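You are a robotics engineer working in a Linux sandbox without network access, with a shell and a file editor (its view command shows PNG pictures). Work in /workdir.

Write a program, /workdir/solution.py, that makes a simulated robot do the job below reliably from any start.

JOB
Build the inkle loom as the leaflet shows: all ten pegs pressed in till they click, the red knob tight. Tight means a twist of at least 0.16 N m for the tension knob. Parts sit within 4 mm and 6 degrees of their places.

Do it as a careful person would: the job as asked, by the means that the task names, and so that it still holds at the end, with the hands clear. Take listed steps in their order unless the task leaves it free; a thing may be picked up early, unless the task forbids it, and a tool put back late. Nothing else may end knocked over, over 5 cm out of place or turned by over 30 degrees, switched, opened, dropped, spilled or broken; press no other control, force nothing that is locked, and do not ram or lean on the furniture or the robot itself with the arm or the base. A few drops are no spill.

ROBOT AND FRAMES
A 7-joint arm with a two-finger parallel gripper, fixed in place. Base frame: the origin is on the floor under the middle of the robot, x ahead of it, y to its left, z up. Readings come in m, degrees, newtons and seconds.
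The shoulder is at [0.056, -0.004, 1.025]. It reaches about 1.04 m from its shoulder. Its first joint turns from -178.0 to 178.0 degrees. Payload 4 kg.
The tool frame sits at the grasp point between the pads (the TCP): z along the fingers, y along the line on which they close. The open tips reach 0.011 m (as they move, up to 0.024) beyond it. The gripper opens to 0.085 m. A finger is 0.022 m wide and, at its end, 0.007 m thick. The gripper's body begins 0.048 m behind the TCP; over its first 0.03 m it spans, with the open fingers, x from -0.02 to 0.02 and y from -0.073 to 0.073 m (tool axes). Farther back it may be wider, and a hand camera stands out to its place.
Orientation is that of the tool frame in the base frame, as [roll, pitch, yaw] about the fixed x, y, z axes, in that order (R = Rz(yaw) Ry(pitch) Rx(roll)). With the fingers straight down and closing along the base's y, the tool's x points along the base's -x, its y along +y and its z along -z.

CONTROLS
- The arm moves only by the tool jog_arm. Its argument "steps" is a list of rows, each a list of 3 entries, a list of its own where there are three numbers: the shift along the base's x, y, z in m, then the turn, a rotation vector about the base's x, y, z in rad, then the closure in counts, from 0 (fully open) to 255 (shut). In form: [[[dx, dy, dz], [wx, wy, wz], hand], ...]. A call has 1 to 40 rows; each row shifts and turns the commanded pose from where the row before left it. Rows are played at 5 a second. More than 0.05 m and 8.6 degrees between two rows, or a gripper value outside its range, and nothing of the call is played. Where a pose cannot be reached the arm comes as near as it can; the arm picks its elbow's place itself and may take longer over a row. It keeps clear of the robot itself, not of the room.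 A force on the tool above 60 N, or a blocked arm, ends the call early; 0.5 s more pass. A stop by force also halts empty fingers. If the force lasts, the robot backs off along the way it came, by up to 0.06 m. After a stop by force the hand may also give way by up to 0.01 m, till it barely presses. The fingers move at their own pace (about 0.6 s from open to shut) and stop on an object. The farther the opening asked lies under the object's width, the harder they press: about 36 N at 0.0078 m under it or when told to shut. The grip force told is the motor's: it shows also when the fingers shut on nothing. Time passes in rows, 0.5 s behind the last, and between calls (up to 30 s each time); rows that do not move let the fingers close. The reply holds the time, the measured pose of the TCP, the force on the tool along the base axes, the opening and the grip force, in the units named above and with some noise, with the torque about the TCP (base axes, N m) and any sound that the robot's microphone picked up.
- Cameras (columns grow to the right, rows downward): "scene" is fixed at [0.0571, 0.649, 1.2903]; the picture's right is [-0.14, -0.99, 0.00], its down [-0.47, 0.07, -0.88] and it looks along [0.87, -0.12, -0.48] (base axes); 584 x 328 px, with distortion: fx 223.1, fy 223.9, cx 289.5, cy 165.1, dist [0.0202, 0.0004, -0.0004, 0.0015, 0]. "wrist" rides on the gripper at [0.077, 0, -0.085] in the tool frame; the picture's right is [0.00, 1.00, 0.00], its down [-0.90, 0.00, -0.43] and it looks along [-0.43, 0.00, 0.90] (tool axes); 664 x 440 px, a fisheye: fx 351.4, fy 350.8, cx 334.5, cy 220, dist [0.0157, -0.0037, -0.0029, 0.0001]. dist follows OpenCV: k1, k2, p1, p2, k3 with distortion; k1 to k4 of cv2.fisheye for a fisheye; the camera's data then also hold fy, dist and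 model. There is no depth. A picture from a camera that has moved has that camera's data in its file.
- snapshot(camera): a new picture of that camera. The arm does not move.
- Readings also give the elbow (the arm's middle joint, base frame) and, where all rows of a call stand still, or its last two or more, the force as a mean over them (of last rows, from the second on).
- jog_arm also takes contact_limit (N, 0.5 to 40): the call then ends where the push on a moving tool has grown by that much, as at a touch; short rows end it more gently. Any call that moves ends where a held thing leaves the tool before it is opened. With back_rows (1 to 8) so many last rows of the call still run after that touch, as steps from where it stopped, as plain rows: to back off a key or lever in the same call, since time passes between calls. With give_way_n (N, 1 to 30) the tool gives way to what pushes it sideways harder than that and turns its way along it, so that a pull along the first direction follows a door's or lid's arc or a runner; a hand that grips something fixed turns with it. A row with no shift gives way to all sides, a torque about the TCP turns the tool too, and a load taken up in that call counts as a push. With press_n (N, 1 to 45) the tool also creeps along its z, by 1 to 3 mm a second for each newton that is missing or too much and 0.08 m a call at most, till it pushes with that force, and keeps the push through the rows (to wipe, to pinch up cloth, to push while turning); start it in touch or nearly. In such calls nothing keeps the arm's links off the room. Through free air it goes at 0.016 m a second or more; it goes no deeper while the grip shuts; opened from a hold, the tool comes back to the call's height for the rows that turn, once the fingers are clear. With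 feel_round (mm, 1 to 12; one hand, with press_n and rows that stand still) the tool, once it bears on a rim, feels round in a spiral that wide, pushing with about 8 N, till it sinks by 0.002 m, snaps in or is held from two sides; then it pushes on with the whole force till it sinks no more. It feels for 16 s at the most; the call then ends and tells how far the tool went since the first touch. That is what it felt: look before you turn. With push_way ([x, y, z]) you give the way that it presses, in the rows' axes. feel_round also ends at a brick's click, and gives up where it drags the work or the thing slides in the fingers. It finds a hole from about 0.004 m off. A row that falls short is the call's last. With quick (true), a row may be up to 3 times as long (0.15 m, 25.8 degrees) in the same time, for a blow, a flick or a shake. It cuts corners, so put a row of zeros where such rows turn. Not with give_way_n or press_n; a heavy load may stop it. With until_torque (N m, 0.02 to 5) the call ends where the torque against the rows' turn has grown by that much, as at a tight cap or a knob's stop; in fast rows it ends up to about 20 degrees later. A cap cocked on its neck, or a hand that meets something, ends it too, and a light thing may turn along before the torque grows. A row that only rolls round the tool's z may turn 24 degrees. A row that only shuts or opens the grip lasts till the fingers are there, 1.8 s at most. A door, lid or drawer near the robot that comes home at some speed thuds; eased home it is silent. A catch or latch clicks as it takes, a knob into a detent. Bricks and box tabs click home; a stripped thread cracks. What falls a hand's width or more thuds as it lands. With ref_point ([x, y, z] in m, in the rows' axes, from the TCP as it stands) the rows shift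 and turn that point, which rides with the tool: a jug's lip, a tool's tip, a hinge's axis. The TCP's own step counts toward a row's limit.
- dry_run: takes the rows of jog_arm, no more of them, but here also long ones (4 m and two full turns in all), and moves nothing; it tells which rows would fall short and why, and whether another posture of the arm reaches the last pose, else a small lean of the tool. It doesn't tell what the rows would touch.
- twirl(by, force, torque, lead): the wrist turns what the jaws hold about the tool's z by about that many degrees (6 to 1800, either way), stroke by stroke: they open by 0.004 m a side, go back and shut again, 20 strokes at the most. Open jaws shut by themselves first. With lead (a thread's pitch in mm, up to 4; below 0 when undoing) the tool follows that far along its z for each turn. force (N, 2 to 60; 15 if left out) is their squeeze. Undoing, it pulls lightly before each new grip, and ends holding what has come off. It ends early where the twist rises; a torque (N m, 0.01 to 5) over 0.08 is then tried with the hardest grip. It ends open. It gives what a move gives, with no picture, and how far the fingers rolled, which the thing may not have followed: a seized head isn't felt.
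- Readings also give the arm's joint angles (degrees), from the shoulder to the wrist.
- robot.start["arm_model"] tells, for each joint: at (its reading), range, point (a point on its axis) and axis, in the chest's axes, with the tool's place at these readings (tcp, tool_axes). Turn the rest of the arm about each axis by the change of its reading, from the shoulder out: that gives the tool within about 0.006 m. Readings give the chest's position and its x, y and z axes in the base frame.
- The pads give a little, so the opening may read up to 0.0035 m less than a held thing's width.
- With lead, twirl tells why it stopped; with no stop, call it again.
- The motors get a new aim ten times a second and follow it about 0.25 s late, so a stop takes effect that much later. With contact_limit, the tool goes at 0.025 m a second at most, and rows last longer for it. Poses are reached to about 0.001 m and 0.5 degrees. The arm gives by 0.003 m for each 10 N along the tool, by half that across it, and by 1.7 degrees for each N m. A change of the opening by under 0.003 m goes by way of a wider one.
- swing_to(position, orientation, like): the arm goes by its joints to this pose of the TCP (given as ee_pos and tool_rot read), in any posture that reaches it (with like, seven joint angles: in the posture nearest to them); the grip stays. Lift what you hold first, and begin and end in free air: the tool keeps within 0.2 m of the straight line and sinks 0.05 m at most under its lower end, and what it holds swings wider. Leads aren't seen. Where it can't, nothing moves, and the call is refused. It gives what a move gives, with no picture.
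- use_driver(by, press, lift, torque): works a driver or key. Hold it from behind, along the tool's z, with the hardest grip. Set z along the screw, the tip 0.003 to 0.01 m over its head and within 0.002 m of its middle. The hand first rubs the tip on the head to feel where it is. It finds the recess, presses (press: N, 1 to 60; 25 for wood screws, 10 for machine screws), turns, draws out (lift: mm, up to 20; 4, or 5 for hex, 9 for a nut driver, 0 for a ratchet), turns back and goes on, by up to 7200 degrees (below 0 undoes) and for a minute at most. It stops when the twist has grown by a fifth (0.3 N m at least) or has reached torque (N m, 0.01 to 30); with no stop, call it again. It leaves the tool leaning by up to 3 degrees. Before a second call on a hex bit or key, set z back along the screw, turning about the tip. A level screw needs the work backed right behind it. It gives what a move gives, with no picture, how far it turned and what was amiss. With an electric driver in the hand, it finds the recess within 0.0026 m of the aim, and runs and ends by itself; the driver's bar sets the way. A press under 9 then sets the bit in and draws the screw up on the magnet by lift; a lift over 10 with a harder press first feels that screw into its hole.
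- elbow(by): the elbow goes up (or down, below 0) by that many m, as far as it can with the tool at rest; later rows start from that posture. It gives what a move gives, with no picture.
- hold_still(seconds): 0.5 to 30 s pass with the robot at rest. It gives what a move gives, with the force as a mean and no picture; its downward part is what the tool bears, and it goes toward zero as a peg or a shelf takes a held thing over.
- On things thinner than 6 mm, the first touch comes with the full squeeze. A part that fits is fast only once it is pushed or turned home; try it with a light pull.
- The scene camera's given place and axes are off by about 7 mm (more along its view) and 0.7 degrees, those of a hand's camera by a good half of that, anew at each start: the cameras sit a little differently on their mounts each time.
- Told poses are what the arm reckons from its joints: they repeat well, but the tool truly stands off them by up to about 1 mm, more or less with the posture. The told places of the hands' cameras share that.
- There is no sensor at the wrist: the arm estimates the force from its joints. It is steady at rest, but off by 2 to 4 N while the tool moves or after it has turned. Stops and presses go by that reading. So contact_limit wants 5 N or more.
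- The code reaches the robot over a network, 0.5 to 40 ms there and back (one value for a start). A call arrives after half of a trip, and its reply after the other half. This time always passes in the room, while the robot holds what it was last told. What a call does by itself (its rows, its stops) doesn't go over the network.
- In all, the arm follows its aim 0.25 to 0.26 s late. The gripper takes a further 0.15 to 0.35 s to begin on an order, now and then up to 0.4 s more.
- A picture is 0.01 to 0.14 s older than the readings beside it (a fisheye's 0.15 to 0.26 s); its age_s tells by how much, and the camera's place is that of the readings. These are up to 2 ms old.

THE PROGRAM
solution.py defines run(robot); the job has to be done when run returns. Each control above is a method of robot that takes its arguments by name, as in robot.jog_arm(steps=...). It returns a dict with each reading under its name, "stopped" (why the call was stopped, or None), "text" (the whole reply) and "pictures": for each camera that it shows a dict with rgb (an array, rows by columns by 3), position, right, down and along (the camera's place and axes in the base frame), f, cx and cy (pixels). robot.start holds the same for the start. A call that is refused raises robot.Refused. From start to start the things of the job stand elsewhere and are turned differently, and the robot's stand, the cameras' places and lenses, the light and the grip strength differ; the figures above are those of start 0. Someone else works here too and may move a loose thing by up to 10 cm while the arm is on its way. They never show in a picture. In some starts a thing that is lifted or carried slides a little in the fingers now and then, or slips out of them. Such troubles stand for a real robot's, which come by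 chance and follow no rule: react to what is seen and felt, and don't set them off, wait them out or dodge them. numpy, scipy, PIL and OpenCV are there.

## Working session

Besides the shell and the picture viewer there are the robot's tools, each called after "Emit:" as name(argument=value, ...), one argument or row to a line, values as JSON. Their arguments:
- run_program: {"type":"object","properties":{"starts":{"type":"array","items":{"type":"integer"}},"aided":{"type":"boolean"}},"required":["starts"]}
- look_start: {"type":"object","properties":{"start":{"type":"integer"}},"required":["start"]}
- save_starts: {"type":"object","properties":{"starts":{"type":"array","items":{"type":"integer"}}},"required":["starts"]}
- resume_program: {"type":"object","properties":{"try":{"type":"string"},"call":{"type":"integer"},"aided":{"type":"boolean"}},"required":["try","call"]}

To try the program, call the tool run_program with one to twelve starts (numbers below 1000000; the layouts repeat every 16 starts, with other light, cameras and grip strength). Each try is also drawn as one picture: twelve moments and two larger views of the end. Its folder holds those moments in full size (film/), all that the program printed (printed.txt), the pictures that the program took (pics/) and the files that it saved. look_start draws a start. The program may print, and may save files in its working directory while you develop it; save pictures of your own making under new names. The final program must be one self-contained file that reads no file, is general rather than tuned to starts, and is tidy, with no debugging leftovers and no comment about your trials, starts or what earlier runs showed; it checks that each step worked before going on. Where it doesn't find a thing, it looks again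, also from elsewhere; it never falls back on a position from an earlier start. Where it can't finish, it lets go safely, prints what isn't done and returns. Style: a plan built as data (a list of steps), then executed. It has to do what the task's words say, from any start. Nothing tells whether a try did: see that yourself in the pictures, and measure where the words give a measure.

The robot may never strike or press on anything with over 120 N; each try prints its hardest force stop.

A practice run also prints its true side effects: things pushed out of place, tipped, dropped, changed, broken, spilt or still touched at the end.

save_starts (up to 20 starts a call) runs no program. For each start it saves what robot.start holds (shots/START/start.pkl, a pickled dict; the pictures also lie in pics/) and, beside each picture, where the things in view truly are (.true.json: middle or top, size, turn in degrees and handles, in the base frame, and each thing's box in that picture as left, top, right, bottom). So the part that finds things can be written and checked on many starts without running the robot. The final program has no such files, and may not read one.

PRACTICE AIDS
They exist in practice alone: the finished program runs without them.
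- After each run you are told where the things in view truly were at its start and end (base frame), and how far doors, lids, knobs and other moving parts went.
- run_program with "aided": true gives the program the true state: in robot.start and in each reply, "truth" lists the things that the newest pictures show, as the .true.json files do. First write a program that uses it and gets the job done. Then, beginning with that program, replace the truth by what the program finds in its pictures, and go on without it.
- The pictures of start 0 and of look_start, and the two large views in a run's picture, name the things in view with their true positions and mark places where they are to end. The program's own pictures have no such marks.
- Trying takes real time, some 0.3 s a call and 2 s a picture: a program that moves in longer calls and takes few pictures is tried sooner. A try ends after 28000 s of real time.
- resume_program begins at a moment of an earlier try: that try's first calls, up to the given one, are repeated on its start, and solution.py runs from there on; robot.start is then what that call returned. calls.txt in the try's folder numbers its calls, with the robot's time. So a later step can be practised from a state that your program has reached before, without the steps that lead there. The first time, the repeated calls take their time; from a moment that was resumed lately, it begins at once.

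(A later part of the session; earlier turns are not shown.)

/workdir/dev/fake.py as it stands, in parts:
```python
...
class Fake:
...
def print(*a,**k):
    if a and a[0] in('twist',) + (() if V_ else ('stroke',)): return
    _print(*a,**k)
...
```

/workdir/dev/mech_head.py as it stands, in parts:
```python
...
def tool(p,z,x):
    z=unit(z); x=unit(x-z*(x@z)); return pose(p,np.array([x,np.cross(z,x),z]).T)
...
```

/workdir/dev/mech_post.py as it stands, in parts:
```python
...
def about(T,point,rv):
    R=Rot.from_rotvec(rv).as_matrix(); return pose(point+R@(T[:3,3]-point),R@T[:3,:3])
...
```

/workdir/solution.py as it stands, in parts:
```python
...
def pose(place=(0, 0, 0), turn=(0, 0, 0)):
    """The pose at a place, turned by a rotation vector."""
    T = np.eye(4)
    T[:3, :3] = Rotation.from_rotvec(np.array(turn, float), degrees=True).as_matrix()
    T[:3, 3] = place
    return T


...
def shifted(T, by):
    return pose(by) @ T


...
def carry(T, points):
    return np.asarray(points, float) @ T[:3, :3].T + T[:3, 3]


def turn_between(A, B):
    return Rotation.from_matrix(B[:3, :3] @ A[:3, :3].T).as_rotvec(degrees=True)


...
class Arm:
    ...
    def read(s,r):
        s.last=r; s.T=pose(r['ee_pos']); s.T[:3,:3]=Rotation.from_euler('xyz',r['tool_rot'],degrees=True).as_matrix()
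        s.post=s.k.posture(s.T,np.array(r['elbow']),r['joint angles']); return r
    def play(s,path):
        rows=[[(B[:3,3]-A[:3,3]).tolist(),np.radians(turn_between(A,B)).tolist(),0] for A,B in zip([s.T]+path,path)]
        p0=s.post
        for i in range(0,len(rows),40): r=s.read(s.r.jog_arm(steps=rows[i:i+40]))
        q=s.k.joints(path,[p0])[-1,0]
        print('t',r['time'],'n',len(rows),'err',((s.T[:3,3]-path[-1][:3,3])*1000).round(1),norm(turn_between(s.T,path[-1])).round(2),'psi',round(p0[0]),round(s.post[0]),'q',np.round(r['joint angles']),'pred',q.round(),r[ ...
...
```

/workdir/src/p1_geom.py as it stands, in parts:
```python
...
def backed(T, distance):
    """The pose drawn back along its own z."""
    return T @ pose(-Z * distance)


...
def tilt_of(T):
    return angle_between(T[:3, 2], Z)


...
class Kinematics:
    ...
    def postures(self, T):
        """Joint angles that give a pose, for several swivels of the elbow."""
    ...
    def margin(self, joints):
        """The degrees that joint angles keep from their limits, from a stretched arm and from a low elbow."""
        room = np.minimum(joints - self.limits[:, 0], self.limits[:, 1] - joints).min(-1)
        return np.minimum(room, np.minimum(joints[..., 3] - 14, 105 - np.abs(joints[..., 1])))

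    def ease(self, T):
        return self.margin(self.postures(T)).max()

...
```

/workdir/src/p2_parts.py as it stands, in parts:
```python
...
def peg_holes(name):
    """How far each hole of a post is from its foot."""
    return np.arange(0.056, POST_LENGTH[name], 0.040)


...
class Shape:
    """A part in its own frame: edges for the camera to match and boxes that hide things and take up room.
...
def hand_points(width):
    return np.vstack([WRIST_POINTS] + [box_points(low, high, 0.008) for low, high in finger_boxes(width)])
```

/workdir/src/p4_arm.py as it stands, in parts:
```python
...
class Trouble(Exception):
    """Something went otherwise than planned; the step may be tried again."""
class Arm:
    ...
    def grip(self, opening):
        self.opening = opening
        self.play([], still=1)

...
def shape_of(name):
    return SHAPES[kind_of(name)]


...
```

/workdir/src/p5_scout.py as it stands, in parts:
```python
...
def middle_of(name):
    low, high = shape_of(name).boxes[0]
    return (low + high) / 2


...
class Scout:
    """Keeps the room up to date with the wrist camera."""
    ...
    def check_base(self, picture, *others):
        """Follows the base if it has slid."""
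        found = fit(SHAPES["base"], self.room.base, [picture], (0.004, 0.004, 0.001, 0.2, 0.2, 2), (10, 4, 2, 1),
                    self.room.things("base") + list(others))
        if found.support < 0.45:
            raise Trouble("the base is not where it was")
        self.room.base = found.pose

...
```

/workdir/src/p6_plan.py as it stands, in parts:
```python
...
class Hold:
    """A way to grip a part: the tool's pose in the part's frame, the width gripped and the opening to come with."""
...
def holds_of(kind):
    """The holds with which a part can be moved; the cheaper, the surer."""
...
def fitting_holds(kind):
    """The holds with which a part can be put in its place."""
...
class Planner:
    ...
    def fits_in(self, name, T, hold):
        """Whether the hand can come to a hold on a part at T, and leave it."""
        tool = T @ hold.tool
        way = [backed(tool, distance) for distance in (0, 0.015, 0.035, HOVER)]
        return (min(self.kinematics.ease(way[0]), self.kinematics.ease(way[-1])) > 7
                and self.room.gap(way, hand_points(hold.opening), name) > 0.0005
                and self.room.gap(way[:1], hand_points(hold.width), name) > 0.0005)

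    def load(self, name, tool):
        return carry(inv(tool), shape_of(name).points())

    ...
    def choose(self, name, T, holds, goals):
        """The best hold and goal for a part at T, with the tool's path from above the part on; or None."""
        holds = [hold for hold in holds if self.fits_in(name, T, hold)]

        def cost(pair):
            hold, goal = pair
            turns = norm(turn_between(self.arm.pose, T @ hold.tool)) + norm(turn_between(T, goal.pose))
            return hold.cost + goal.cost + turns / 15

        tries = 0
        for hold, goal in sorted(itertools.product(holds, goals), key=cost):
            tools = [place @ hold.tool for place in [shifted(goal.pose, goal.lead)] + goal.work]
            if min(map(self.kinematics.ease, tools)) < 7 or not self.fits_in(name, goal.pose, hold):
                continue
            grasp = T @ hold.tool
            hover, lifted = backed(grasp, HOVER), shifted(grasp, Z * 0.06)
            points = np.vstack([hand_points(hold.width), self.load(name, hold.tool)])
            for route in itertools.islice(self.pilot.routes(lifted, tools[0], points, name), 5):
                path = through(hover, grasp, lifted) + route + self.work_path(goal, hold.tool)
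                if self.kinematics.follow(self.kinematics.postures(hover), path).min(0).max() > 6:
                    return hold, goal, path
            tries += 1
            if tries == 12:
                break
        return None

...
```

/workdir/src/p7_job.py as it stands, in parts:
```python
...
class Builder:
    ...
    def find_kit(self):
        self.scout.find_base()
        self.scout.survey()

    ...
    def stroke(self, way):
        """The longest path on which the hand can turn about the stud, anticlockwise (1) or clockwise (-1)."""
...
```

```bash
cd /workdir && python3 - <<'E'
s=open('src/p6_plan.py').read()
s=s.replace('''        return (min(self.kinematics.ease(way[0]), self.kinematics.ease(way[-1])) > 7
''','''        return (min(map(self.kinematics.ease, (tool, way[-1], shifted(tool, Z * 0.06)))) > 7
''')
s=s.replace('''        tries = 0
''','''        tries = dict.fromkeys(holds, 0)
''').replace('''            if min(map(self.kinematics.ease, tools)) < 7 or not self.fits_in(name, goal.pose, hold):
''','''            if tries[hold] > 2 or min(map(self.kinematics.ease, tools)) < 7 or not self.fits_in(name, goal.pose, hold):
''').replace('''            tries += 1
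            if tries == 12:
                break
''','''            tries[hold] += 1
            if sum(tries.values()) > 30:
                break
''')
open('src/p6_plan.py','w').write(s)
E
cat > dev/harness.py <<'E'


# ======================= development harness (not part of the final program)
import sys, pickle, time, traceback, inspect
sys.stdout = open('log.txt', 'w', buffering=1)
np.set_printoptions(precision=1, suppress=True, linewidth=220)
_U = np.array([1, -1, 0]) / 2 ** .5; _V = np.array([1, 1, 0]) / 2 ** .5
uvz = lambda x: np.array([x @ _U, x @ _V, x[2]])
D = dict(calls=0, pics=0, truth=[], trace=[], t=0, seen={})
_TN = {'block': 'tension block', 'washer': 'brass washer', 'knob': 'tension knob', 'peg': 'warp peg', 'base': 'loom base'}
_MID = {'block': (0, -0.030, 0), 'peg': (0, -0.0295, 0), 'base': (0, 0, 0), 'mat': (0, 0, 0)}
class Logged:
    def __init__(s, robot): s.r = robot; s.start = robot.start; s.Refused = robot.Refused
    def __getattr__(s, name):
        def call(**kw):
            t0 = D['t']
            try: r = getattr(s.r, name)(**kw)
            except s.Refused as e:
                D['calls'] += 1; print('    REFUSED', name, e); raise
            D['calls'] += 1; D['t'] = r.get('time', t0)
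            if name == 'snapshot':
                D['pics'] += 1; D['truth'] = r.get('truth', [])
            else:
                opts = {k: v for k, v in kw.items() if k not in ('steps', 'position', 'orientation')}
                who = [f.function for f in inspect.stack(0)[1:7] if f.function not in ('play', 'run', 'go', 'call', '<lambda>')][:2]
                if who[0] != 'picture' or r['stopped']:
                    print('    c%d t%.1f %s %s n%d' % (D['calls'], D['t'], name if name != 'jog_arm' else '', '<'.join(who), len(kw.get('steps', []))), opts or '', uvz(np.array(r['ee_pos'])) * 1000, 'F', uvz(np.array(r.get('mean force', r['force']))), 'w%.1f' % (r['grip_width'] * 1000), 'q', np.round(r['joint angles']).astype(int), r.get('heard', ''), (r['stopped'] or '')[:90], 'SHORT ' + r['text'].split('out of reach')[1][:200] if 'out of reach' in r['text'] else '')
            return r
        return call
_picture = Arm.picture
def picture(self):
    p = _picture(self); p.id = D['pics']; p.truth = D['truth']
    D['trace'].append(('pic', p.id, p.tool, p.width, p.truth)); return p
Arm.picture = picture
def _err(kind, T, truth):
    c = carry(T, _MID.get(kind, middle_of(kind) if kind != 'mat' else 0))
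    ts = [t for t in truth if t['name'] == _TN.get(kind, kind)]
    if not ts: return ''
    t = min(ts, key=lambda t: norm(c - t['centre']))
    return 'err %s yaw %.1f/%.0f tilt %.1f/%.0f' % (uvz(c - t['centre']) * 1000, np.degrees(np.arctan2(T[1, 0], T[0, 0])), t['yaw'], tilt_of(T), t['tilt'])
_KIND = {id(v): k for k, v in SHAPES.items()}
_fit = fit
def fit(shape, start, pictures, slack, reaches=(8, 4, 2, 1), others=(), about=np.eye(4), calibrate=False):
    before = pictures[0].camera.correction.copy()
    f = _fit(shape, start, pictures, slack, reaches, others, about, calibrate)
    who = sys._getframe(1).f_code.co_name; kind = _KIND[id(shape)]
    D['trace'].append(('fit', who, kind, start, [p.id for p in pictures], slack, reaches, [(_KIND[id(s)], T) for s, T in others], about, calibrate, before, f.pose, f.support))
    if who != '<genexpr>':
        m = inv(start) @ f.pose
        print('  fit#%d' % (len(D['trace']) - 1), who, kind, [p.id for p in pictures], 'sup %.2f n%d' % (f.support, f.count), 'moved', uvz(carry(f.pose, about[:3, 3]) - carry(start, about[:3, 3])) * 1000, turn_between(np.eye(4), m), _err(kind, f.pose, pictures[-1].truth) if kind != 'base' else 'at %s yaw %.2f' % (uvz(f.pose[:3, 3]) * 1000, np.degrees(np.arctan2(f.pose[1, 0], f.pose[0, 0]))))
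    if calibrate: print('  correction', pictures[0].camera.correction[:3, 3] * 1000, turn_between(np.eye(4), pictures[0].camera.correction) * 10)
    return f
_recognise = Scout.recognise
def recognise(self, kind, pictures, around, span, others, count=1):
    t0 = time.process_time(); found = _recognise(self, kind, pictures, around, span, others, count)
    D['trace'].append(('recognise', kind, [p.id for p in pictures], around, span, [(_KIND[id(s)], T) for s, T in others], count, self.room.mat, pictures[0].camera.correction, found))
    print('  recognise#%d' % (len(D['trace']) - 1), kind, [p.id for p in pictures], len(found), 'of', count, 'cpu %.1f' % (time.process_time() - t0))
    for T in found:
        sup = [e[-1] for e in D['trace'] if e[0] == 'fit' and e[-2] is T]
        print('      ', carry(inv(self.room.base) @ T, middle_of(kind)) * 1000, 'sup %.2f' % sup[0] if sup else '', _err(kind, T, [t for p in pictures for t in p.truth]))
    return found
Scout.recognise = recognise
_pick = Builder.pick
def pick(self, name, hold, path):
    print('  pick', name, 'tilt', round(180 - tilt_of(hold.tool)), 'w', hold.width, 'cost', round(hold.cost)); _pick(self, name, hold, path)
Builder.pick = pick
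def _save(b):
    for k, (s, T) in b.room.fixtures.items(): pass
    return dict(base=b.room.base, mat=b.room.mat, loose=dict(b.room.loose), fitted=dict(b.room.fitted), fixtures={k: (s.boxes, T) for k, (s, T) in b.room.fixtures.items()}, correction=b.arm.camera.correction, green=b.arm.camera.green, surveys=b.scout.surveys, opening=b.arm.opening, held=b.held, hold=b.hold and vars(b.hold))
def _load(b, s):
    b.room.base, b.room.mat, b.room.loose, b.room.fitted = s['base'], s['mat'], s['loose'], s['fitted']
    for k, (boxes, T) in s['fixtures'].items():
        sh = Shape(1); sh.boxes = boxes; b.room.fixtures[k] = sh, T
    b.arm.camera.correction, b.arm.camera.green, b.scout.surveys, b.arm.opening, b.held = s['correction'], s['green'], s['surveys'], s['opening'], s['held']
    b.hold = s['hold'] and Hold(**s['hold'])
_attempt = attempt
def attempt(builder, step, refusal):
    D['builder'] = builder
    pickle.dump(dict(_save(builder), step=FULL_PLAN.index(step) if step in FULL_PLAN else -1, start=D['start']), open('state_%d.pkl' % D['calls'], 'wb'))
    print('STEP', FULL_PLAN.index(step) if step in FULL_PLAN else -1, step.words, 'call', D['calls'], 't', D['t'], 'cpu %.0f' % time.process_time())
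    return _attempt(builder, step, refusal)
_tinit = Trouble.__init__
def _trouble(self, *a):
    _tinit(self, *a); print('TROUBLE', 'c%d' % D['calls'], 'p%d' % D['pics'], *a)
Trouble.__init__ = _trouble
FULL_PLAN = list(PLAN)
def mark(b):
    pickle.dump(dict(_save(b), step=-1, start=D['start']), open('state_%d.pkl' % D['calls'], 'wb')); print('MARK call', D['calls'])
_run = run
def run(robot):
    global PLAN
    r = Logged(robot); D['start'] = robot.start
    if RESUME:
        st = pickle.load(open(RESUME, 'rb')); D['start'] = st['start']; D['calls'] = int(RESUME.split('_')[-1][:-4])
        r.start = st['start']; _init = Builder.__init__
        def init(self, rb):
            _init(self, rb); _load(self, st); self.arm.play([], still=1)
        Builder.__init__ = init
    PLAN = STEPS(FULL_PLAN, st['step'] if RESUME else 0)
    try: _run(r)
    except Exception: traceback.print_exc(file=sys.stdout)
    finally:
        print('END t', D['t'], 'calls', D['calls'], 'pics', D['pics'], 'cpu %.0f' % time.process_time())
        pickle.dump(D['trace'], open('trace.pkl', 'wb'))
        L = open('log.txt').read().split('\n')
        sys.stdout = sys.__stdout__
        print('\n'.join(l[:170] for l in L if l.startswith(('TROUBLE', 'END', 'Not done', 'The loom', 'Traceback')) or 'Error' in l or 'REFUSED' in l))
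E
cat > dev/build.py <<'E'
"""build.py final | build.py dev [resume=state.pkl] [steps='lambda P,i: P[i:]'] [extra=file]"""
import sys,glob
src=''.join(open(f).read() for f in sorted(glob.glob('/workdir/src/p*.py')))
o=dict(a.split('=',1) for a in sys.argv[2:])
if sys.argv[1]=='dev':
    src+=open('/workdir/dev/harness.py').read()
    src+='RESUME = %r\nSTEPS = lambda P, i: %s\n'%(o.get('resume') and '/workdir/runs/'+o['resume'],o.get('steps','P[i:]'))
    if 'extra' in o: src+=open(o['extra']).read()
compile(src,'solution.py','exec'); open('/workdir/solution.py','w').write(src); print(len(src.split('\n')),'lines')
E
python3 dev/build.py dev steps='P[:3]'; (timeout 280 python3 dev/fake.py 0 1 2 3 4 5 6 7 > tmp/f1.txt 2>&1 & timeout 280 python3 dev/fake.py 8 9 10 11 12 13 14 15 > tmp/f2.txt 2>&1; wait); cat tmp/f1.txt tmp/f2.txt | cut -c1-250
```

```text
1451 lines
   LIMIT [ 19.  72. -23.  10.  32.  98. -88.]
stand the tall post in its mortise: the tall post lies where it cannot be taken
stand the tall post in its mortise: the tall post lies where it cannot be taken
stand the tall post in its mortise: the tall post lies where it cannot be taken
stand the tall post in its mortise: the tall post lies where it cannot be taken
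FAILED 0 stand the tall post in its mortise
0 sim 472 [44, 24, 20, 235, 60, 68] pics 57 swings 3 lays 3 drags 1 margin -4 cpu 17
1 sim 895 [32, 22, 31, 188, 60, 51, 79, 39, 40, 40, 41, 39, 39, 39, 50, 52, 52] pics 104 swings 6 lays 3 drags 1 margin 7 cpu 17
2 sim 873 [32, 23, 20, 190, 51, 52, 84, 38, 39, 39, 40, 40, 41, 40, 42, 51, 51] pics 106 swings 2 lays 3 drags 2 margin 7 cpu 16
press peg 1 into the tall post: the peg lies where it cannot be taken
press peg 1 into the tall post: the peg lies where it cannot be taken
press peg 1 into the tall post: the peg lies where it cannot be taken
press peg 1 into the tall post: the peg lies where it cannot be taken
FAILED 3 press peg 1 into the tall post
3 sim 547 [41, 22, 20, 188, 57, 51, 68, 40, 39] pics 72 swings 2 lays 3 drags 1 margin 6 cpu 26
4 sim 829 [38, 24, 20, 170, 28, 50, 70, 48, 39, 41, 41, 41, 41, 41, 42, 52, 44] pics 100 swings 3 lays 2 drags 1 margin 4 cpu 14
5 sim 829 [32, 23, 20, 190, 27, 52, 28, 41, 42, 42, 43, 54, 41, 41, 50, 52, 52] pics 94 swings 4 lays 1 drags 0 margin 4 cpu 12
   LIMIT [ 21.  71.   6.  10.   4.  98. -85.]
6 sim 841 [32, 23, 20, 211, 49, 28, 60, 39, 39, 40, 40, 40, 41, 41, 42, 53, 44] pics 98 swings 1 lays 1 drags 2 margin -4 cpu 13
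7 sim 905 [32, 24, 20, 202, 63, 58, 69, 39, 40, 41, 41, 41, 41, 41, 50, 52, 52] pics 108 swings 6 lays 4 drags 1 margin 5 cpu 19
press peg 1 into the short post: the peg lies where it cannot be taken
press peg 1 into the short post: the peg lies where it cannot be taken
press peg 1 into the short post: the peg lies where it cannot be taken
press peg 1 into the short post: the peg lies where it cannot be taken
FAILED 8 press peg 1 into the short post
8 sim 362 [32, 21, 20, 168, 28, 27, 45] pics 50 swings 0 lays 0 drags 1 margin 8 cpu 18
9 sim 931 [32, 25, 21, 237, 26, 63, 85, 39, 40, 40, 47, 40, 41, 48, 42, 51, 53] pics 106 swings 5 lays 3 drags 2 margin 2 cpu 18
stand the tall post in its mortise: the tall post cannot be taken the right way round
10 sim 975 [32, 21, 19, 262, 25, 51, 119, 48, 41, 48, 41, 40, 42, 48, 42, 52, 45] pics 110 swings 4 lays 3 drags 4 margin 7 cpu 22
   LIMIT [ 38.  87. -38. -30.  53. 116. -74.]
   LIMIT [ 37.  81. -39. -23.  53. 114. -76.]
   LIMIT [ 45.  88. -43. -49.  50. 116. -60.]
   LIMIT [ 34.  77. -40. -17.  56. 112. -69.]
   LIMIT [ 38.  83. -36. -36.  58. 116. -51.]
   LIMIT [ 39.  87. -32. -47.  58. 119. -36.]
   LIMIT [ 39.  90. -29. -57.  58. 121. -23.]
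   LIMIT [ 38.  93. -26. -65.  58. 123. -10.]
   LIMIT [ 37.  96. -24. -72.  58. 125.   2.]
   LIMIT [ 35.  99. -21. -79.  57. 126.  13.]
   LIMIT [ 33. 101. -19. -85.  56. 128.  24.]
   LIMIT [ 31. 103. -17. -90.  54. 129.  34.]
   LIMIT [ 31. 107. -18. -93.  53. 127.  33.]
   LIMIT [ 32. 112. -19. -96.  51. 125.  32.]
   LIMIT [ 32. 109. -18. -94.  52. 127.  33.]
   LIMIT [ 31. 107. -18. -93.  53. 128.  34.]
   LIMIT [ 31. 101. -16. -89.  55. 129.  35.]
11 sim 940 [32, 28, 20, 219, 62, 59, 85, 48, 41, 40, 41, 39, 39, 40, 51, 44, 52] pics 106 swings 5 lays 3 drags 2 margin -110 cpu 20
12 sim 913 [32, 35, 21, 209, 48, 52, 83, 39, 40, 40, 41, 39, 39, 39, 52, 53, 53] pics 104 swings 5 lays 3 drags 1 margin 5 cpu 17
13 sim 879 [38, 22, 20, 188, 64, 50, 78, 39, 40, 41, 41, 41, 41, 41, 42, 52, 44] pics 104 swings 4 lays 3 drags 1 margin 4 cpu 16
14 sim 879 [33, 23, 22, 193, 60, 27, 102, 38, 39, 39, 49, 39, 40, 40, 42, 50, 44] pics 104 swings 3 lays 2 drags 3 margin 1 cpu 17
   LIMIT [ 20.  72. -13.   9.  23.  99. -86.]
15 sim 884 [33, 22, 20, 212, 61, 26, 78, 54, 39, 40, 40, 40, 41, 41, 42, 53, 44] pics 100 swings 4 lays 2 drags 1 margin -5 cpu 14
```

Emit:
run_program(
  starts=[13],
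  aided=true,
)

```text
start 13: the program ran to its end; ended at 98 s after 76 calls; force stops 0; side effects: none; picture: runs/016_start13/film.png
truly, at the start (base frame, m): short post middle [0.754, -0.009, 0.758], turned -45.0 degrees; tall post middle [0.899, -0.069, 0.758], turned -45.0 degrees; medium post middle [0.82, -0.046, 0.758], turned -45.0 degrees; tension block middle [0.418, 0.193, 0.762], turned 27.0 degrees; brass washer middle [0.569, 0.131, 0.76], turned -45.0 degrees; warp peg middle [0.294, 0.421, 0.763], turned -45.0 degrees; warp peg middle [0.323, 0.392, 0.763], turned -45.0 degrees; warp peg middle [0.353, 0.362, 0.763], turned -45.0 degrees; warp peg middle [0.383, 0.332, 0.763], turned -45.0 degrees; warp peg middle [0.412, 0.302, 0.763], turned -45.0 degrees; warp peg middle [0.386, 0.513, 0.763], turned -45.0 degrees; warp peg middle [0.415, 0.483, 0.763], turned -45.0 degrees; warp peg middle [0.445, 0.454, 0.763], turned -45.0 degrees; warp peg middle [0.475, 0.424, 0.763], turned -45.0 degrees; warp peg middle [0.504, 0.394, 0.763], turned -45.0 degrees; tension knob middle [0.714, 0.055, 0.759], turned 28.0 degrees
truly, at the end (base frame, m): short post middle [0.754, -0.009, 0.758], turned -45.0 degrees; tall post middle [0.899, -0.069, 0.758], turned -45.0 degrees; medium post middle [0.82, -0.046, 0.758], turned -45.0 degrees; tension block middle [0.696, 0.202, 0.796], turned -45.0 degrees; brass washer middle [0.715, 0.226, 0.808], turned -35.0 degrees; warp peg middle [0.294, 0.421, 0.763], turned -45.0 degrees; warp peg middle [0.323, 0.392, 0.763], turned -45.0 degrees; warp peg middle [0.353, 0.362, 0.763], turned -45.0 degrees; warp peg middle [0.383, 0.332, 0.763], turned -45.0 degrees; warp peg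 middle [0.412, 0.302, 0.763], turned -45.0 degrees; warp peg middle [0.386, 0.513, 0.763], turned -45.0 degrees; warp peg middle [0.415, 0.483, 0.763], turned -45.0 degrees; warp peg middle [0.445, 0.454, 0.763], turned -45.0 degrees; warp peg middle [0.475, 0.424, 0.763], turned -45.0 degrees; warp peg middle [0.504, 0.394, 0.763], turned -45.0 degrees; tension knob middle [0.714, 0.055, 0.759], turned 28.0 degrees
The loom is built.
END t 98.4 calls 76 pics 20 cpu 22
```

```bash
cd /workdir; cut -c1-215 runs/016_start13/log.txt
```

```text
STEP 0 find the base and the parts call 0 t 0 cpu 0
    c1 t4.8  try_route<travel n21  [ 215.1  463.9 1100.6] F [ 0.1 -2.1 -0.2] w85.3 q [-26  -6 -42 114 -15  30  15]   
  fit#1 glimpse_base base [1] sup 1.00 n699 moved [-2.1 -8.5 17.7] [ 0.  -0.  -0.3] at [299.1 650.1 777.7] yaw -44.87
    c4 t12.4  try_route<travel n5  [ 285.6  619.9 1008.3] F [ 1.3 -1.1 -0.3] w85.3 q [  0  33 -37  81  29  48 -21]   
    c7 t16.1  try_route<travel n12  [293.6 652.4 895.2] F [ 0.6 -1.3  1.3] w85.3 q [  6  64 -52  43  40  85  75]   
    c10 t20.2  try_route<travel n13  [269.6 579.2 863.8] F [ 0.9 -0.4 -0.8] w85.3 q [ 34  37  17 127  14 -35 -19]   
    c13 t24.2  try_route<travel n13  [305.7 648.9 893.6] F [ 1.3 -1.4  0.2] w85.3 q [ 30  57  18  44 -10  81 -86]   
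    c16 t27.9  try_route<travel n12  [292.2 633.4 892.2] F [-0.  -0.3 -0.1] w85.3 q [19 41 -6 78  6 44 -4]   
  fit#7 find_base base [2, 3, 4, 5, 6] sup 0.98 n2683 moved [-0.  -5.9  5.5] [-0.  -0.  -0.1] at [299.1 644.3 783.2] yaw -45.00
  correction [-1.6  2.3 -5.6] [-0.9  3.3  1.1]
  fit#8 find_base mat [2, 3, 4, 5, 6] sup 0.95 n379 moved [-0.2 -0.2 -0. ] [-0.  0. -0.] 
    c19 t31.0  try_route<travel n8  [574.2 521.7 979.9] F [-0.3 -0.4  0.8] w85.3 q [-3 42  0 63  0 50  0]   
    c22 t33.3  try_route<travel n5  [379.4 516.2 981. ] F [ 0.6 -1.9  1.6] w85.3 q [ 7 24 -4 94  3 36 -3]   
    c25 t35.6  try_route<travel n5  [188.7 511.9 980.6] F [ 0.4 -1.1  0.1] w85.3 q [ 19  14 -11 110   6  31  -5]   
    c28 t37.9  try_route<travel n5  [  1.1 510.1 980.3] F [ 1.3 -0.6  0.5] w85.3 q [ 33  12 -20 113   9  31  -9]   
  recognise#17 tall post [7, 8, 9, 10] 1 of 1 cpu 2.6
       [385.6 -57.7 -26.3] sup 0.82 err [ 0.2 -0.3 -1.1] yaw -45.0/-45 tilt 0.7/0
  recognise#22 medium post [7, 8, 9, 10] 1 of 1 cpu 2.4
       [312.4 -97.8 -26. ] sup 0.96 err [-0.9 -0.8 -0.8] yaw -45.0/-45 tilt 0.9/0
  recognise#27 short post [7, 8, 9, 10] 1 of 1 cpu 1.9
       [ 240.2 -117.7  -26. ] sup 0.92 err [-0.2 -0.2 -0.8] yaw -44.9/-45 tilt 0.3/0
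  recognise#29 block [7, 8, 9, 10] 1 of 1 cpu 3.3
       [-168.6 -203.9  -21.6] sup 0.94 err [-0.1 -0.8  0.6] yaw 27.3/27 tilt 2.0/0
  recognise#31 washer [7, 8, 9, 10] 1 of 1 cpu 0.3
       [  10.  -149.9  -24.3] sup 0.87 err [-0.6 -0.6 -1.1] yaw -0.0/-45 tilt 0.4/0
  recognise#49 knob [7, 8, 9, 10] 1 of 1 cpu 0.9
       [ 166.3 -100.6  -25.4] sup 0.77 err [-0.6 -0.1 -1.2] yaw 0.0/28 tilt 2.6/0
  recognise#70 peg [7, 8, 9, 10] 10 of 10 cpu 1.6
       [-390.  -144.5  -20.9] sup 0.78 err [-1.1 -0.3 -0.6] yaw -45.3/-45 tilt 1.6/90
       [-305.8 -144.8  -21. ] sup 0.76 err [-0.4 -0.6 -0.7] yaw -44.7/-45 tilt 1.2/90
       [-348.  -144.5  -20.9] sup 0.82 err [-0.1 -0.3 -0.6] yaw -45.1/-45 tilt 1.3/90
       [-263.8 -134.3  -21.7] sup 0.64 err [-0.8 -1.1 -1.3] yaw 134.7/-45 tilt 1.4/90
       [-388.7  -15.9  -16.3] sup 0.62 err [  0.1 -12.8   3.4] yaw 134.2/-45 tilt 5.0/90
       [-306.   -14.4  -20.1] sup 0.77 err [-0.6 -0.4 -0.1] yaw -44.7/-45 tilt 1.5/90
       [-349.2  -10.3  -26.3] sup 0.62 err [-2.1  4.4 -7. ] yaw -44.1/-45 tilt 9.8/90
       [-222.2   -4.5  -20.1] sup 0.69 err [-1.  -0.7  0.8] yaw 134.2/-45 tilt 6.5/90
       [-222.  -144.6  -21.5] sup 0.82 err [-0.7  0.3 -1.2] yaw -45.4/-45 tilt 1.2/90
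       [-264.   -14.7  -20.1] sup 0.74 err [-1.  -0.7  0. ] yaw -44.8/-45 tilt 1.3/90
STEP 1 set the tension block over the stud call 30 t 38.6 cpu 19
    c31 t53.2  try_route<travel n5  [ 98.4 431.1 862.4] F [ 1.1 -1.1  0. ] w85.3 q [ 54  22   3 126  42  28 -51]   
    c34 t55.8  try_route<travel n5  [155.8 417.7 863.1] F [-0.6 -1.7  0.5] w85.3 q [-20  29 -44 125   4  21   6]   
  recognise#74 block [11, 12] 1 of 1 cpu 0.6
       [-168.8 -204.1  -21.7] sup 0.92 err [-0.3 -1.1 -0.6] yaw 27.1/27 tilt 0.4/0
  pick block tilt 0 w 0.034 cost 0
    c37 t58.6  try_route<travel n3  [129.5 437.2 847.8] F [ 0.4 -1.6  0.6] w56.4 q [ 15  31 -24 110  17  43 -22]   
  fit#76 confirm block [11, 12, 13] sup 0.84 n929 moved [ 0.  -0.2  0.1] [-0.4  0.1 -0.1] err [-0.3 -1.3 -0.2] yaw 27.0/27 tilt 0.6/0
  fit#77 confirm block [13] sup 0.81 n300 moved [-0.  -0.1 -0. ] [ 0.   0.  -0.1] err [-0.3 -1.5 -0.2] yaw 26.9/27 tilt 0.6/0
    c40 t60.3  pick<pick n2  [128.3 436.4 800.3] F [-0.6  0.8 -0.2] w56.4 q [ 19  36 -20 112  21  36 -26]   
    c41 t62.0  feel<pick n6 {'contact_limit': 6} [129.3 436.8 778.9] F [ 1.5 -1.6  0.1] w56.0 q [ 20  39 -18 113  22  32 -26]   
    c42 t63.6  grip<pick n1  [129.3 436.8 779. ] F [ 1.7 -1.3  0.3] w34.0 q [ 20  39 -18 113  22  32 -26]   
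    c43 t64.5  pick<pick n2  [129.  435.8 839. ] F [ 0.6 -1.4 -2. ] w34.0 q [ 17  32 -22 110  18  42 -23]   
    c44 t67.5  try_route<travel n11  [342.7 664.6 861. ] F [ 2.9 -0.6  0.4] w34.0 q [ 18  64  -4  33   3  83 -65]   
  fit#79 check_hold block [14] sup 0.71 n248 moved [-0.3 -0.2 -0.5] [ 0.1 -2.8  0. ] err [-1.6  0.  -1. ] yaw -44.9/-45 tilt 2.6/1
  fit#80 check_base base [14] sup 0.85 n175 moved [0.2 0.1 0.1] [-0.   0.1 -0. ] at [299.3 644.3 783.3] yaw -45.04
    c47 t69.0  settle<lower n1  [342.9 664.5 848.2] F [ 1.6 -1.   0.5] w34.0 q [ 17  67  -4  29   2  85 -64]   
    c48 t71.9  feel<lower n10 {'contact_limit': 6} [343.7 665.  814.3] F [ 0.6 -1.2  1.2] w34.0 q [ 17  68  -4  33   2  81 -64]  stopped in row 10: the force on the tool changed by as much as was asked; the commande
    c49 t73.2  grip<release n1  [343.7 665.  814.3] F [ 0.3 -1.3  0.6] w55.5 q [ 17  68  -4  33   2  81 -64]   
    c50 t74.2  release<set_block n2  [347.  665.  884.1] F [ 1.1 -1.9 -1. ] w55.5 q [ 17  67  -4  23   1  91 -64]   
  fit#82 check_base base [15] sup 0.93 n403 moved [-0.1 -0.  -0.1] [-0.  0. -0.] at [299.2 644.3 783.2] yaw -45.05
  fit#83 check_seat block [15] sup 0.84 n247 moved [ 0.9 -0.1 -1.1] [-1.1 -0.3 -0.1] err [-1.1 -1.5 -2.3] yaw -45.2/-45 tilt 1.2/0
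STEP 2 put the washer on the stud call 52 t 74.9 cpu 20
    c53 t77.4  try_route<travel n9  [266.8 480.3 856.6] F [-0.1  0.5 -0.1] w85.3 q [ 45  30  18 119  50  17 -58]   
    c56 t80.2  try_route<travel n5  [317.7 450.6 855.8] F [0.1 1.1 0.2] w85.3 q [-34  39 -46 117  26  12 -13]   
  recognise#87 washer [16, 17] 1 of 1 cpu 0.2
       [  10.1 -150.1  -23.4] sup 1.00 err [-0.6 -0.8 -0.2] yaw -0.0/-45 tilt 2.6/0
  pick washer tilt 0 w 0.028 cost 0
    c59 t83.8  try_route<travel n5  [310.7 497.8 851.1] F [-0.3 -1.  -1.3] w46.4 q [ -3  47 -32  81  26  62 -14]   
  fit#89 confirm washer [16, 17, 18] sup 0.98 n225 moved [-0.   0.1 -0.1] [ 0.  -0.1  0. ] err [-0.6 -0.8 -0.3] yaw -0.0/-45 tilt 2.6/0
  fit#90 confirm washer [18] sup 0.97 n76 moved [-0.   0.1 -0. ] [ 0. -0.  0.] err [-0.6 -0.7 -0.3] yaw -0.0/-45 tilt 2.6/0
    c62 t85.5  pick<pick n2  [309.  496.1 801.6] F [-0.1 -0.9  1.1] w46.4 q [ -2  50 -30  84  28  56 -16]   
    c63 t87.2  feel<pick n6 {'contact_limit': 6} [310.1 494.1 780.8] F [ 0.4  0.1 -0.3] w46.4 q [ -2  52 -29  85  29  53 -17]   
    c64 t88.3  grip<pick n1  [310.  494.4 781.5] F [ 0.3  0.1 -1.2] w26.0 q [ -2  52 -29  85  29  53 -17]   
    c65 t89.2  pick<pick n2  [309.2 494.9 840.3] F [ 0.2 -0.1 -2.6] w26.0 q [ -3  47 -32  82  27  61 -15]   
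    c66 t91.0  try_route<travel n5  [344.7 664.8 848.8] F [-1.   1.  -1.1] w26.0 q [ 12  68 -32  32  29  85   7]   
  fit#92 check_hold washer [19] sup 0.91 n57 moved [-0.3 -1.4 -0.8] [ 0.8 -2.3  0. ] err [-0.3 -0.8 -0.6] yaw 14.9/-34 tilt 2.2/3
  fit#93 check_base base [19] sup 0.83 n631 moved [-0.1 -0.4  0.4] [ 0.1 -0.   0. ] at [299.2 643.9 783.7] yaw -45.02
    c69 t92.6  settle<lower n1  [346.2 665.1 842.6] F [0.5 0.8 0.1] w26.0 q [ 13  71 -31  26  30  89   8]   
    c70 t93.3  settle<lower n1  [344.6 665.3 841.5] F [-0.1  0.7 -0.3] w26.0 q [ 14  71 -31  26  30  89   8]   
    c71 t94.2  settle<lower n1  [345.5 665.4 842.9] F [-0.1 -0.2 -0.7] w26.0 q [ 14  71 -31  24  30  90   9]   
    c72 t95.5  feel<lower n4 {'contact_limit': 6} [345.6 665.3 830.7] F [0.7 0.3 2.3] w26.0 q [ 13  71 -31  28  29  87   8]   
    c73 t96.8  grip<release n1  [345.8 664.8 828.5] F [ 0.5 -0.2  0.9] w46.0 q [ 13  71 -31  28  30  87   8]   
    c74 t97.7  release<set_washer n2  [346.  667.7 897.9] F [-0.8  1.7 -1.9] w46.0 q [ 16  71 -30  14  29  99  12]   
  fit#95 check_base base [20] sup 0.94 n640 moved [-0.2  0.2  0.1] [ 0.  0. -0.] at [298.9 644.1 783.8] yaw -45.04
  fit#96 check_seat washer [20] sup 1.00 n42 moved [0.  0.7 0.5] [-0.6  0.1  0. ] err [-0.8 -0.6 -0.7] yaw -45.0/-35 tilt 0.6/0
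The loom is built.
END t 98.4 calls 76 pics 20 cpu 22
```

```bash
cd /workdir && python3 - <<'E'
s=open('src/p5_scout.py').read()
s=s.replace('''    low, high = shape_of(name).boxes[0]
    return (low + high) / 2
''','''    corners = np.concatenate(shape_of(name).boxes)
    return (corners.min(0) + corners.max(0)) / 2
''')
open('src/p5_scout.py','w').write(s)
E
cat > tmp/a.py <<'E'
import sys; sys.argv=['x']
__name__='x'
exec(open('dev/fake.py').read()); V_=True
def setup(s):
    r=Fake(s); b=r.b=Builder(r); b.find_kit(); return r,b
r,b=setup(8); K=b.arm.kinematics
for n in ('peg 0','peg 4','peg 9'):
  T=r.W[n]
  for h in fitting_holds('peg')[:2]:
    t=T@h.tool; print(n,uvz(t[:3,3]),[round(K.ease(x)) for x in (t,backed(t,0.07),shifted(t,Z*0.06))],b.room.gap([t],hand_points(h.opening)))
print(K.postures(r.W['peg 0']@fitting_holds('peg')[0].tool).round())
for n in ('short post','tall post','medium post'):
  for num in (1,len(peg_holes(n))):
    t=r.base@SEATS[n]@pose((0,peg_holes(n)[num-1],POST_FACE),X*-90)@fitting_holds('peg')[0].tool
    print(n,num,K.margin(K.postures(t)).round(),K.margin(K.postures(shifted(t,-V*0.045+Z*0.07))).round())
r,b=setup(13); K=b.arm.kinematics; n='tall post'; T=r.W[n]
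for h in holds_of(n):
    t=T@h.tool
    if b.planner.fits_in(n,T,h): print(h.tool[:3,3],h.tool[:3,2],h.tool[:3,0],h.cost,K.margin(K.postures(t)).round())
E
python3 tmp/a.py
```

```text
peg 0 [0.078 0.391 0.78 ] [6, 7, 9] 0.002955588766360817
peg 0 [0.078 0.389 0.784] [6, 7, 9] 0.005999999999973449
peg 4 [-0.09   0.391  0.78 ] [11, 12, 14] 0.002955588766360817
peg 4 [-0.09   0.389  0.784] [11, 12, 14] 0.005999999999973505
peg 9 [-0.09   0.521  0.78 ] [33, 33, 36] 0.002955588766360817
peg 9 [-0.09   0.519  0.784] [33, 33, 36] 0.005999999999973491Traceback (most recent call last):
  File "/workdir/tmp/a.py", line 11, in <module>
    print(K.postures(r.W['peg 0']@fitting_holds('peg')[0].tool).round())
    ~~~~~^^^^^^^^^^^^^^^^^^^^^^^^^^^^^^^^^^^^^^^^^^^^^^^^^^^^^^^^^^^^^^^
  File "<string>", line 110, in print
ValueError: The truth value of an array with more than one element is ambiguous. Use a.any() or a.all()
```

```bash
cd /workdir && sed -i "s/if a and a\[0\] in/if a and isinstance(a[0],str) and a[0] in/" dev/fake.py && python3 tmp/a.py; python3 - <<'E'
import pickle,numpy as np
for s in range(16):
    st=pickle.load(open('/workdir/shots/%d/start.pkl'%s,'rb')); print(s,st['arm_model']['range'][0],st['arm_model']['range'][3],st['arm_model']['range'][6],np.round(st['chest position'],3),np.round(st['arm_model']['point'][0],3),np.round(st['joint angles']))
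E
```

```text
peg 0 [0.078 0.391 0.78 ] [6, 7, 9] 0.002955588766360817
peg 0 [0.078 0.389 0.784] [6, 7, 9] 0.005999999999973449
peg 4 [-0.09   0.391  0.78 ] [11, 12, 14] 0.002955588766360817
peg 4 [-0.09   0.389  0.784] [11, 12, 14] 0.005999999999973505
peg 9 [-0.09   0.521  0.78 ] [33, 33, 36] 0.002955588766360817
peg 9 [-0.09   0.519  0.784] [33, 33, 36] 0.005999999999973491
[[  37.   30.   -0.  139. -156.    5.  -17.]
 [  64.   35.   36.  139. -101.   22.  -72.]
 [  11.   35.  -36.  139.  103.   19.   84.]
 [  79.   46.   61.  139.  -96.   42.  -78.]
 [  -4.   46.  -61.  139.   97.   38.   92.]
 [  86.   60.   78.  139.  -94.   62.  -80.]
 [ -11.   60.  -78.  139.   95.   58.   94.]]
short post 1 [22. 34. 11. 34. 33. 34. 34.] [22. 30.  2. 30. 25. 30. 30.]
short post 2 [20. 36.  5. 36. 27. 36. 36.] [20. 34. -2. 34. 20. 34. 33.]
tall post 1 [36. 40. -2. 40. 15. 40. 26.] [36. 37.  5. 37.  8. 37. 21.]
tall post 5 [27. 46.  7. 48.  0. 34. 13.] [29. 45. 11. 39. -5. 27.  8.]
medium post 1 [50. 57. 29. 50. 11. 40. -0.] [52. 60. 32. 49. 15. 35.  3.]
medium post 3 [47. 57. 30. 47. 14. 35.  3.] [49. 49. 33. 40. 18. 28.  7.]
   swing [-23.  33. -73.  79.  26.  88.  65.] [ 22.   4.   0. 118.   0.   8.  -0.] dev 0.09 sink 0.07
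[-0.     0.014  0.019] [ 0.     0.5   -0.866] [0.    0.866 0.5  ] 42.599999999999994 [20. 20. 20. 20. 20. 20. 20.]
[-0.     0.012  0.023] [ 0.     0.5   -0.866] [0.    0.866 0.5  ] 62.599999999999994 [21. 21. 21. 21. 21. 21. 21.]
[-0.     0.007  0.018] [ 0.     0.707 -0.707] [0.    0.707 0.707] 50.099999999999994 [32. 31. 31. 27. 27. 22. 22.]
[-0.     0.004  0.021] [ 0.     0.707 -0.707] [0.    0.707 0.707] 70.1 [32. 31. 31. 28. 28. 23. 23.]
[-0.     0.053  0.018] [ 0.     0.707 -0.707] [0.    0.707 0.707] 36.3 [25. 25. 25. 25. 25. 21. 21.]
[-0.     0.05   0.021] [ 0.     0.707 -0.707] [0.    0.707 0.707] 56.3 [26. 26. 26. 26. 26. 21. 21.]
[-0.     0.099  0.018] [ 0.     0.707 -0.707] [0.    0.707 0.707] 22.500000000000004 [15. 15. 15. 15. 15. 15. 15.]
[-0.     0.096  0.021] [ 0.     0.707 -0.707] [0.    0.707 0.707] 42.5 [16. 16. 16. 16. 16. 16. 16.]
0 [-175.0, 175.0] [2.0, 145.0] [-175.0, 175.0] [-0.     0.     1.025] [ 0.06   0.    -0.128] [-44.  42. -87.  93.  42.  86. 134.]
1 [-175.0, 175.0] [2.0, 145.0] [-175.0, 175.0] [-0.     0.     1.025] [ 0.06   0.    -0.128] [  3.  16. -32.  84.   8.  83. 145.]
2 [-175.0, 175.0] [2.0, 145.0] [-175.0, 175.0] [0.    0.    1.025] [ 0.06   0.    -0.128] [ 45.  14.  -1.  79.   0.  87. 134.]
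3 [-175.0, 175.0] [2.0, 145.0] [-175.0, 175.0] [-0.     0.     1.025] [ 0.06   0.    -0.128] [119. -45.  80.  91.  44.  96. 143.]
4 [-175.0, 175.0] [2.0, 145.0] [-175.0, 175.0] [-0.    -0.     1.025] [ 0.06   0.    -0.128] [-29.  30. -64.  86.  27.  81. 144.]
5 [-175.0, 175.0] [2.0, 145.0] [-175.0, 175.0] [ 0.    -0.     1.025] [ 0.06   0.    -0.128] [ 24.  27. -17.  74.   8.  80. 140.]
6 [-175.0, 175.0] [2.0, 145.0] [-175.0, 175.0] [0.    0.    1.025] [ 0.06   0.    -0.128] [ 29.  27. -12.  75.   6.  79. 139.]
7 [-175.0, 175.0] [2.0, 145.0] [-175.0, 175.0] [ 0.    -0.     1.025] [ 0.06   0.    -0.128] [ 43.  18.  -5.  82.   1.  80. 133.]
8 [-175.0, 175.0] [2.0, 145.0] [-175.0, 175.0] [0.    0.    1.025] [ 0.06   0.    -0.128] [ 50.  18.  -1.  92.   0.  71. 128.]
9 [-175.0, 175.0] [2.0, 145.0] [-175.0, 175.0] [-0.    -0.     1.025] [ 0.06   0.    -0.128] [-36.  23. -63.  87.  21.  83. 152.]
10 [-175.0, 175.0] [2.0, 145.0] [-175.0, 175.0] [-0.     0.     1.025] [ 0.06   0.    -0.128] [ 69.   5.   0.  91.   0.  84. 110.]
11 [-175.0, 175.0] [2.0, 145.0] [-175.0, 175.0] [-0.    -0.     1.025] [ 0.06   0.    -0.128] [-16.  21. -53.  80.  16.  88. 143.]
12 [-175.0, 175.0] [2.0, 145.0] [-175.0, 175.0] [0.    0.    1.025] [ 0.06   0.    -0.128] [128. -46.  77.  89.  45. 100. 134.]
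13 [-175.0, 175.0] [2.0, 145.0] [-175.0, 175.0] [0.    0.    1.025] [ 0.06   0.    -0.128] [-22.  22. -57.  79.  18.  88. 146.]
14 [-175.0, 175.0] [2.0, 145.0] [-175.0, 175.0] [-0.     0.     1.025] [ 0.06   0.    -0.128] [ -16.   28.   28.   79.  -13.   77. -135.]
15 [-175.0, 175.0] [2.0, 145.0] [-175.0, 175.0] [-0.     0.     1.025] [ 0.06   0.    -0.128] [  11.   20.   31.   84.  -11.   78. -159.]
```

```bash
cd /workdir && python3 - <<'E'
s=open('dev/harness.py').read()
s=s.replace("        pickle.dump(D['trace'], open('trace.pkl', 'wb'))","        pickle.dump(D['trace'], open('trace.pkl', 'wb'))\n        if 'builder' in D: mark(D['builder'], D['step'] + 1)")
s=s.replace("def mark(b):","def mark(b, step=-1):").replace("dict(_save(b), step=-1,","dict(_save(b), step=step,")
s=s.replace("    D['builder'] = builder\n","    D['builder'] = builder; D['step'] = FULL_PLAN.index(step) if step in FULL_PLAN else -1\n")
open('dev/harness.py','w').write(s)
E
cat > tmp/x_knob.py <<'E'
_fh=fitting_holds
def fitting_holds(kind):
    hs=_fh(kind)
    return [h for h in hs if abs(tilt_of(h.tool)-160)<1] if kind=='knob' else hs
def tq(arm,tag):
    print('   ',tag,'Tz %.3f Ttool %.3f'%(arm.torque[2],arm.torque@arm.pose[:3,2]),'T',uvz(arm.torque)*100,'F',uvz(arm.force))
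def tr(arm):
    p=arm.picture(); print('    truth',[(t['name'][-5:],(uvz(np.array(t['centre']))*1000).round(1).tolist(),t['yaw'],t['tilt']) for t in p.truth if t['name'][:5] in('tensi','brass','loom ')]); return p
def tighten(self):
    arm,total=self.arm,0; tr(arm); mark(self)
    z0=arm.pose[2,3]
    for k in range(30):
        full=self.stroke(-1)[:16]
        path=[shifted(T,Z*-THREAD_PITCH*i*8/360) for i,T in enumerate(full)]
        A=arm.pose
        fast=total<1700 and k%2
        done=not arm.play(path[::2] if fast else path,until_torque=0.25,**({'quick':True} if fast else {}))
        tq(arm,'end'); arm.play([],still=2); tq(arm,'rest')
        a=-turn_between(A,arm.pose)[2]; total+=a
        print('stroke',k,'fast',fast,len(path),'turned %.0f total %.0f'%(a,total),done)
        if done and total>2100 or total>2450:
            tr(arm); mark(self); return
        arm.grip(self.hold.opening); tq(arm,'open')
        arm.play(self.stroke(1)[:16][::2],quick=True)
        p=tr(arm); self.scout.check_base(p)
        stud=carry(self.room.base,STUD); knob=(arm.pose@inv(self.hold.tool))[:3,3]
        want=stud+Z*max(0,0.008-total/360*THREAD_PITCH)
        arm.go(shifted(arm.pose,want-knob))
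        arm.grip(0); tq(arm,'shut')
Builder.tighten=tighten
E
python3 dev/build.py dev resume=016_start13/state_52.pkl steps='P[2:4]' extra=tmp/x_knob.py; tail -5 runs/016_start13/calls.txt | cut -c1-200
```

```text
1482 lines
72 95.5 s jog_arm
73 96.8 s jog_arm
74 97.7 s jog_arm
75 98.4 s jog_arm
76 98.4 s snapshot
```

Emit:
resume_program(
  try="016_start13",
  call=52,
  aided=true,
)

```text
start 13: the program ran to its end; ended at 365 s after 231 calls; force stops 0; side effects: none; picture: runs/017_start13/film.png
truly, at the start (base frame, m): short post middle [0.754, -0.009, 0.758], turned -45.0 degrees; tall post middle [0.899, -0.069, 0.758], turned -45.0 degrees; medium post middle [0.82, -0.046, 0.758], turned -45.0 degrees; tension block middle [0.418, 0.193, 0.762], turned 27.0 degrees; brass washer middle [0.569, 0.131, 0.76], turned -45.0 degrees; warp peg middle [0.294, 0.421, 0.763], turned -45.0 degrees; warp peg middle [0.323, 0.392, 0.763], turned -45.0 degrees; warp peg middle [0.353, 0.362, 0.763], turned -45.0 degrees; warp peg middle [0.383, 0.332, 0.763], turned -45.0 degrees; warp peg middle [0.412, 0.302, 0.763], turned -45.0 degrees; warp peg middle [0.386, 0.513, 0.763], turned -45.0 degrees; warp peg middle [0.415, 0.483, 0.763], turned -45.0 degrees; warp peg middle [0.445, 0.454, 0.763], turned -45.0 degrees; warp peg middle [0.475, 0.424, 0.763], turned -45.0 degrees; warp peg middle [0.504, 0.394, 0.763], turned -45.0 degrees; tension knob middle [0.714, 0.055, 0.759], turned 28.0 degrees
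truly, at the end (base frame, m): short post middle [0.755, -0.009, 0.758], turned -45.0 degrees; tall post middle [0.9, -0.069, 0.758], turned -45.0 degrees; medium post middle [0.82, -0.046, 0.758], turned -45.0 degrees; tension block middle [0.691, 0.197, 0.796], turned -47.0 degrees; warp peg middle [0.294, 0.421, 0.763], turned -45.0 degrees; warp peg middle [0.323, 0.391, 0.763], turned -45.0 degrees; warp peg middle [0.353, 0.362, 0.763], turned -45.0 degrees; warp peg middle [0.383, 0.332, 0.763], turned -45.0 degrees; warp peg middle [0.413, 0.302, 0.763], turned -45.0 degrees; warp peg middle [0.386, 0.513, 0.763], turned -45.0 degrees; warp peg middle [0.415, 0.483, 0.763], turned -45.0 degrees; warp peg middle [0.445, 0.454, 0.763], turned -45.0 degrees; warp peg middle [0.475, 0.424, 0.763], turned -45.0 degrees; warp peg middle [0.504, 0.394, 0.763], turned -45.0 degrees; tension knob middle [0.712, 0.218, 0.817], turned -44.0 degrees; loom base middle [0.667, 0.238, 0.784], turned -47.0 degrees
solution.py:258: RuntimeWarning: invalid value encountered in sqrt
  out = unit(to_eye) * lean + hand * np.cross(along, unit(to_eye)) * np.sqrt(1 - lean ** 2)
The loom is built.
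END t 364.6 calls 283 pics 34 cpu 7
```

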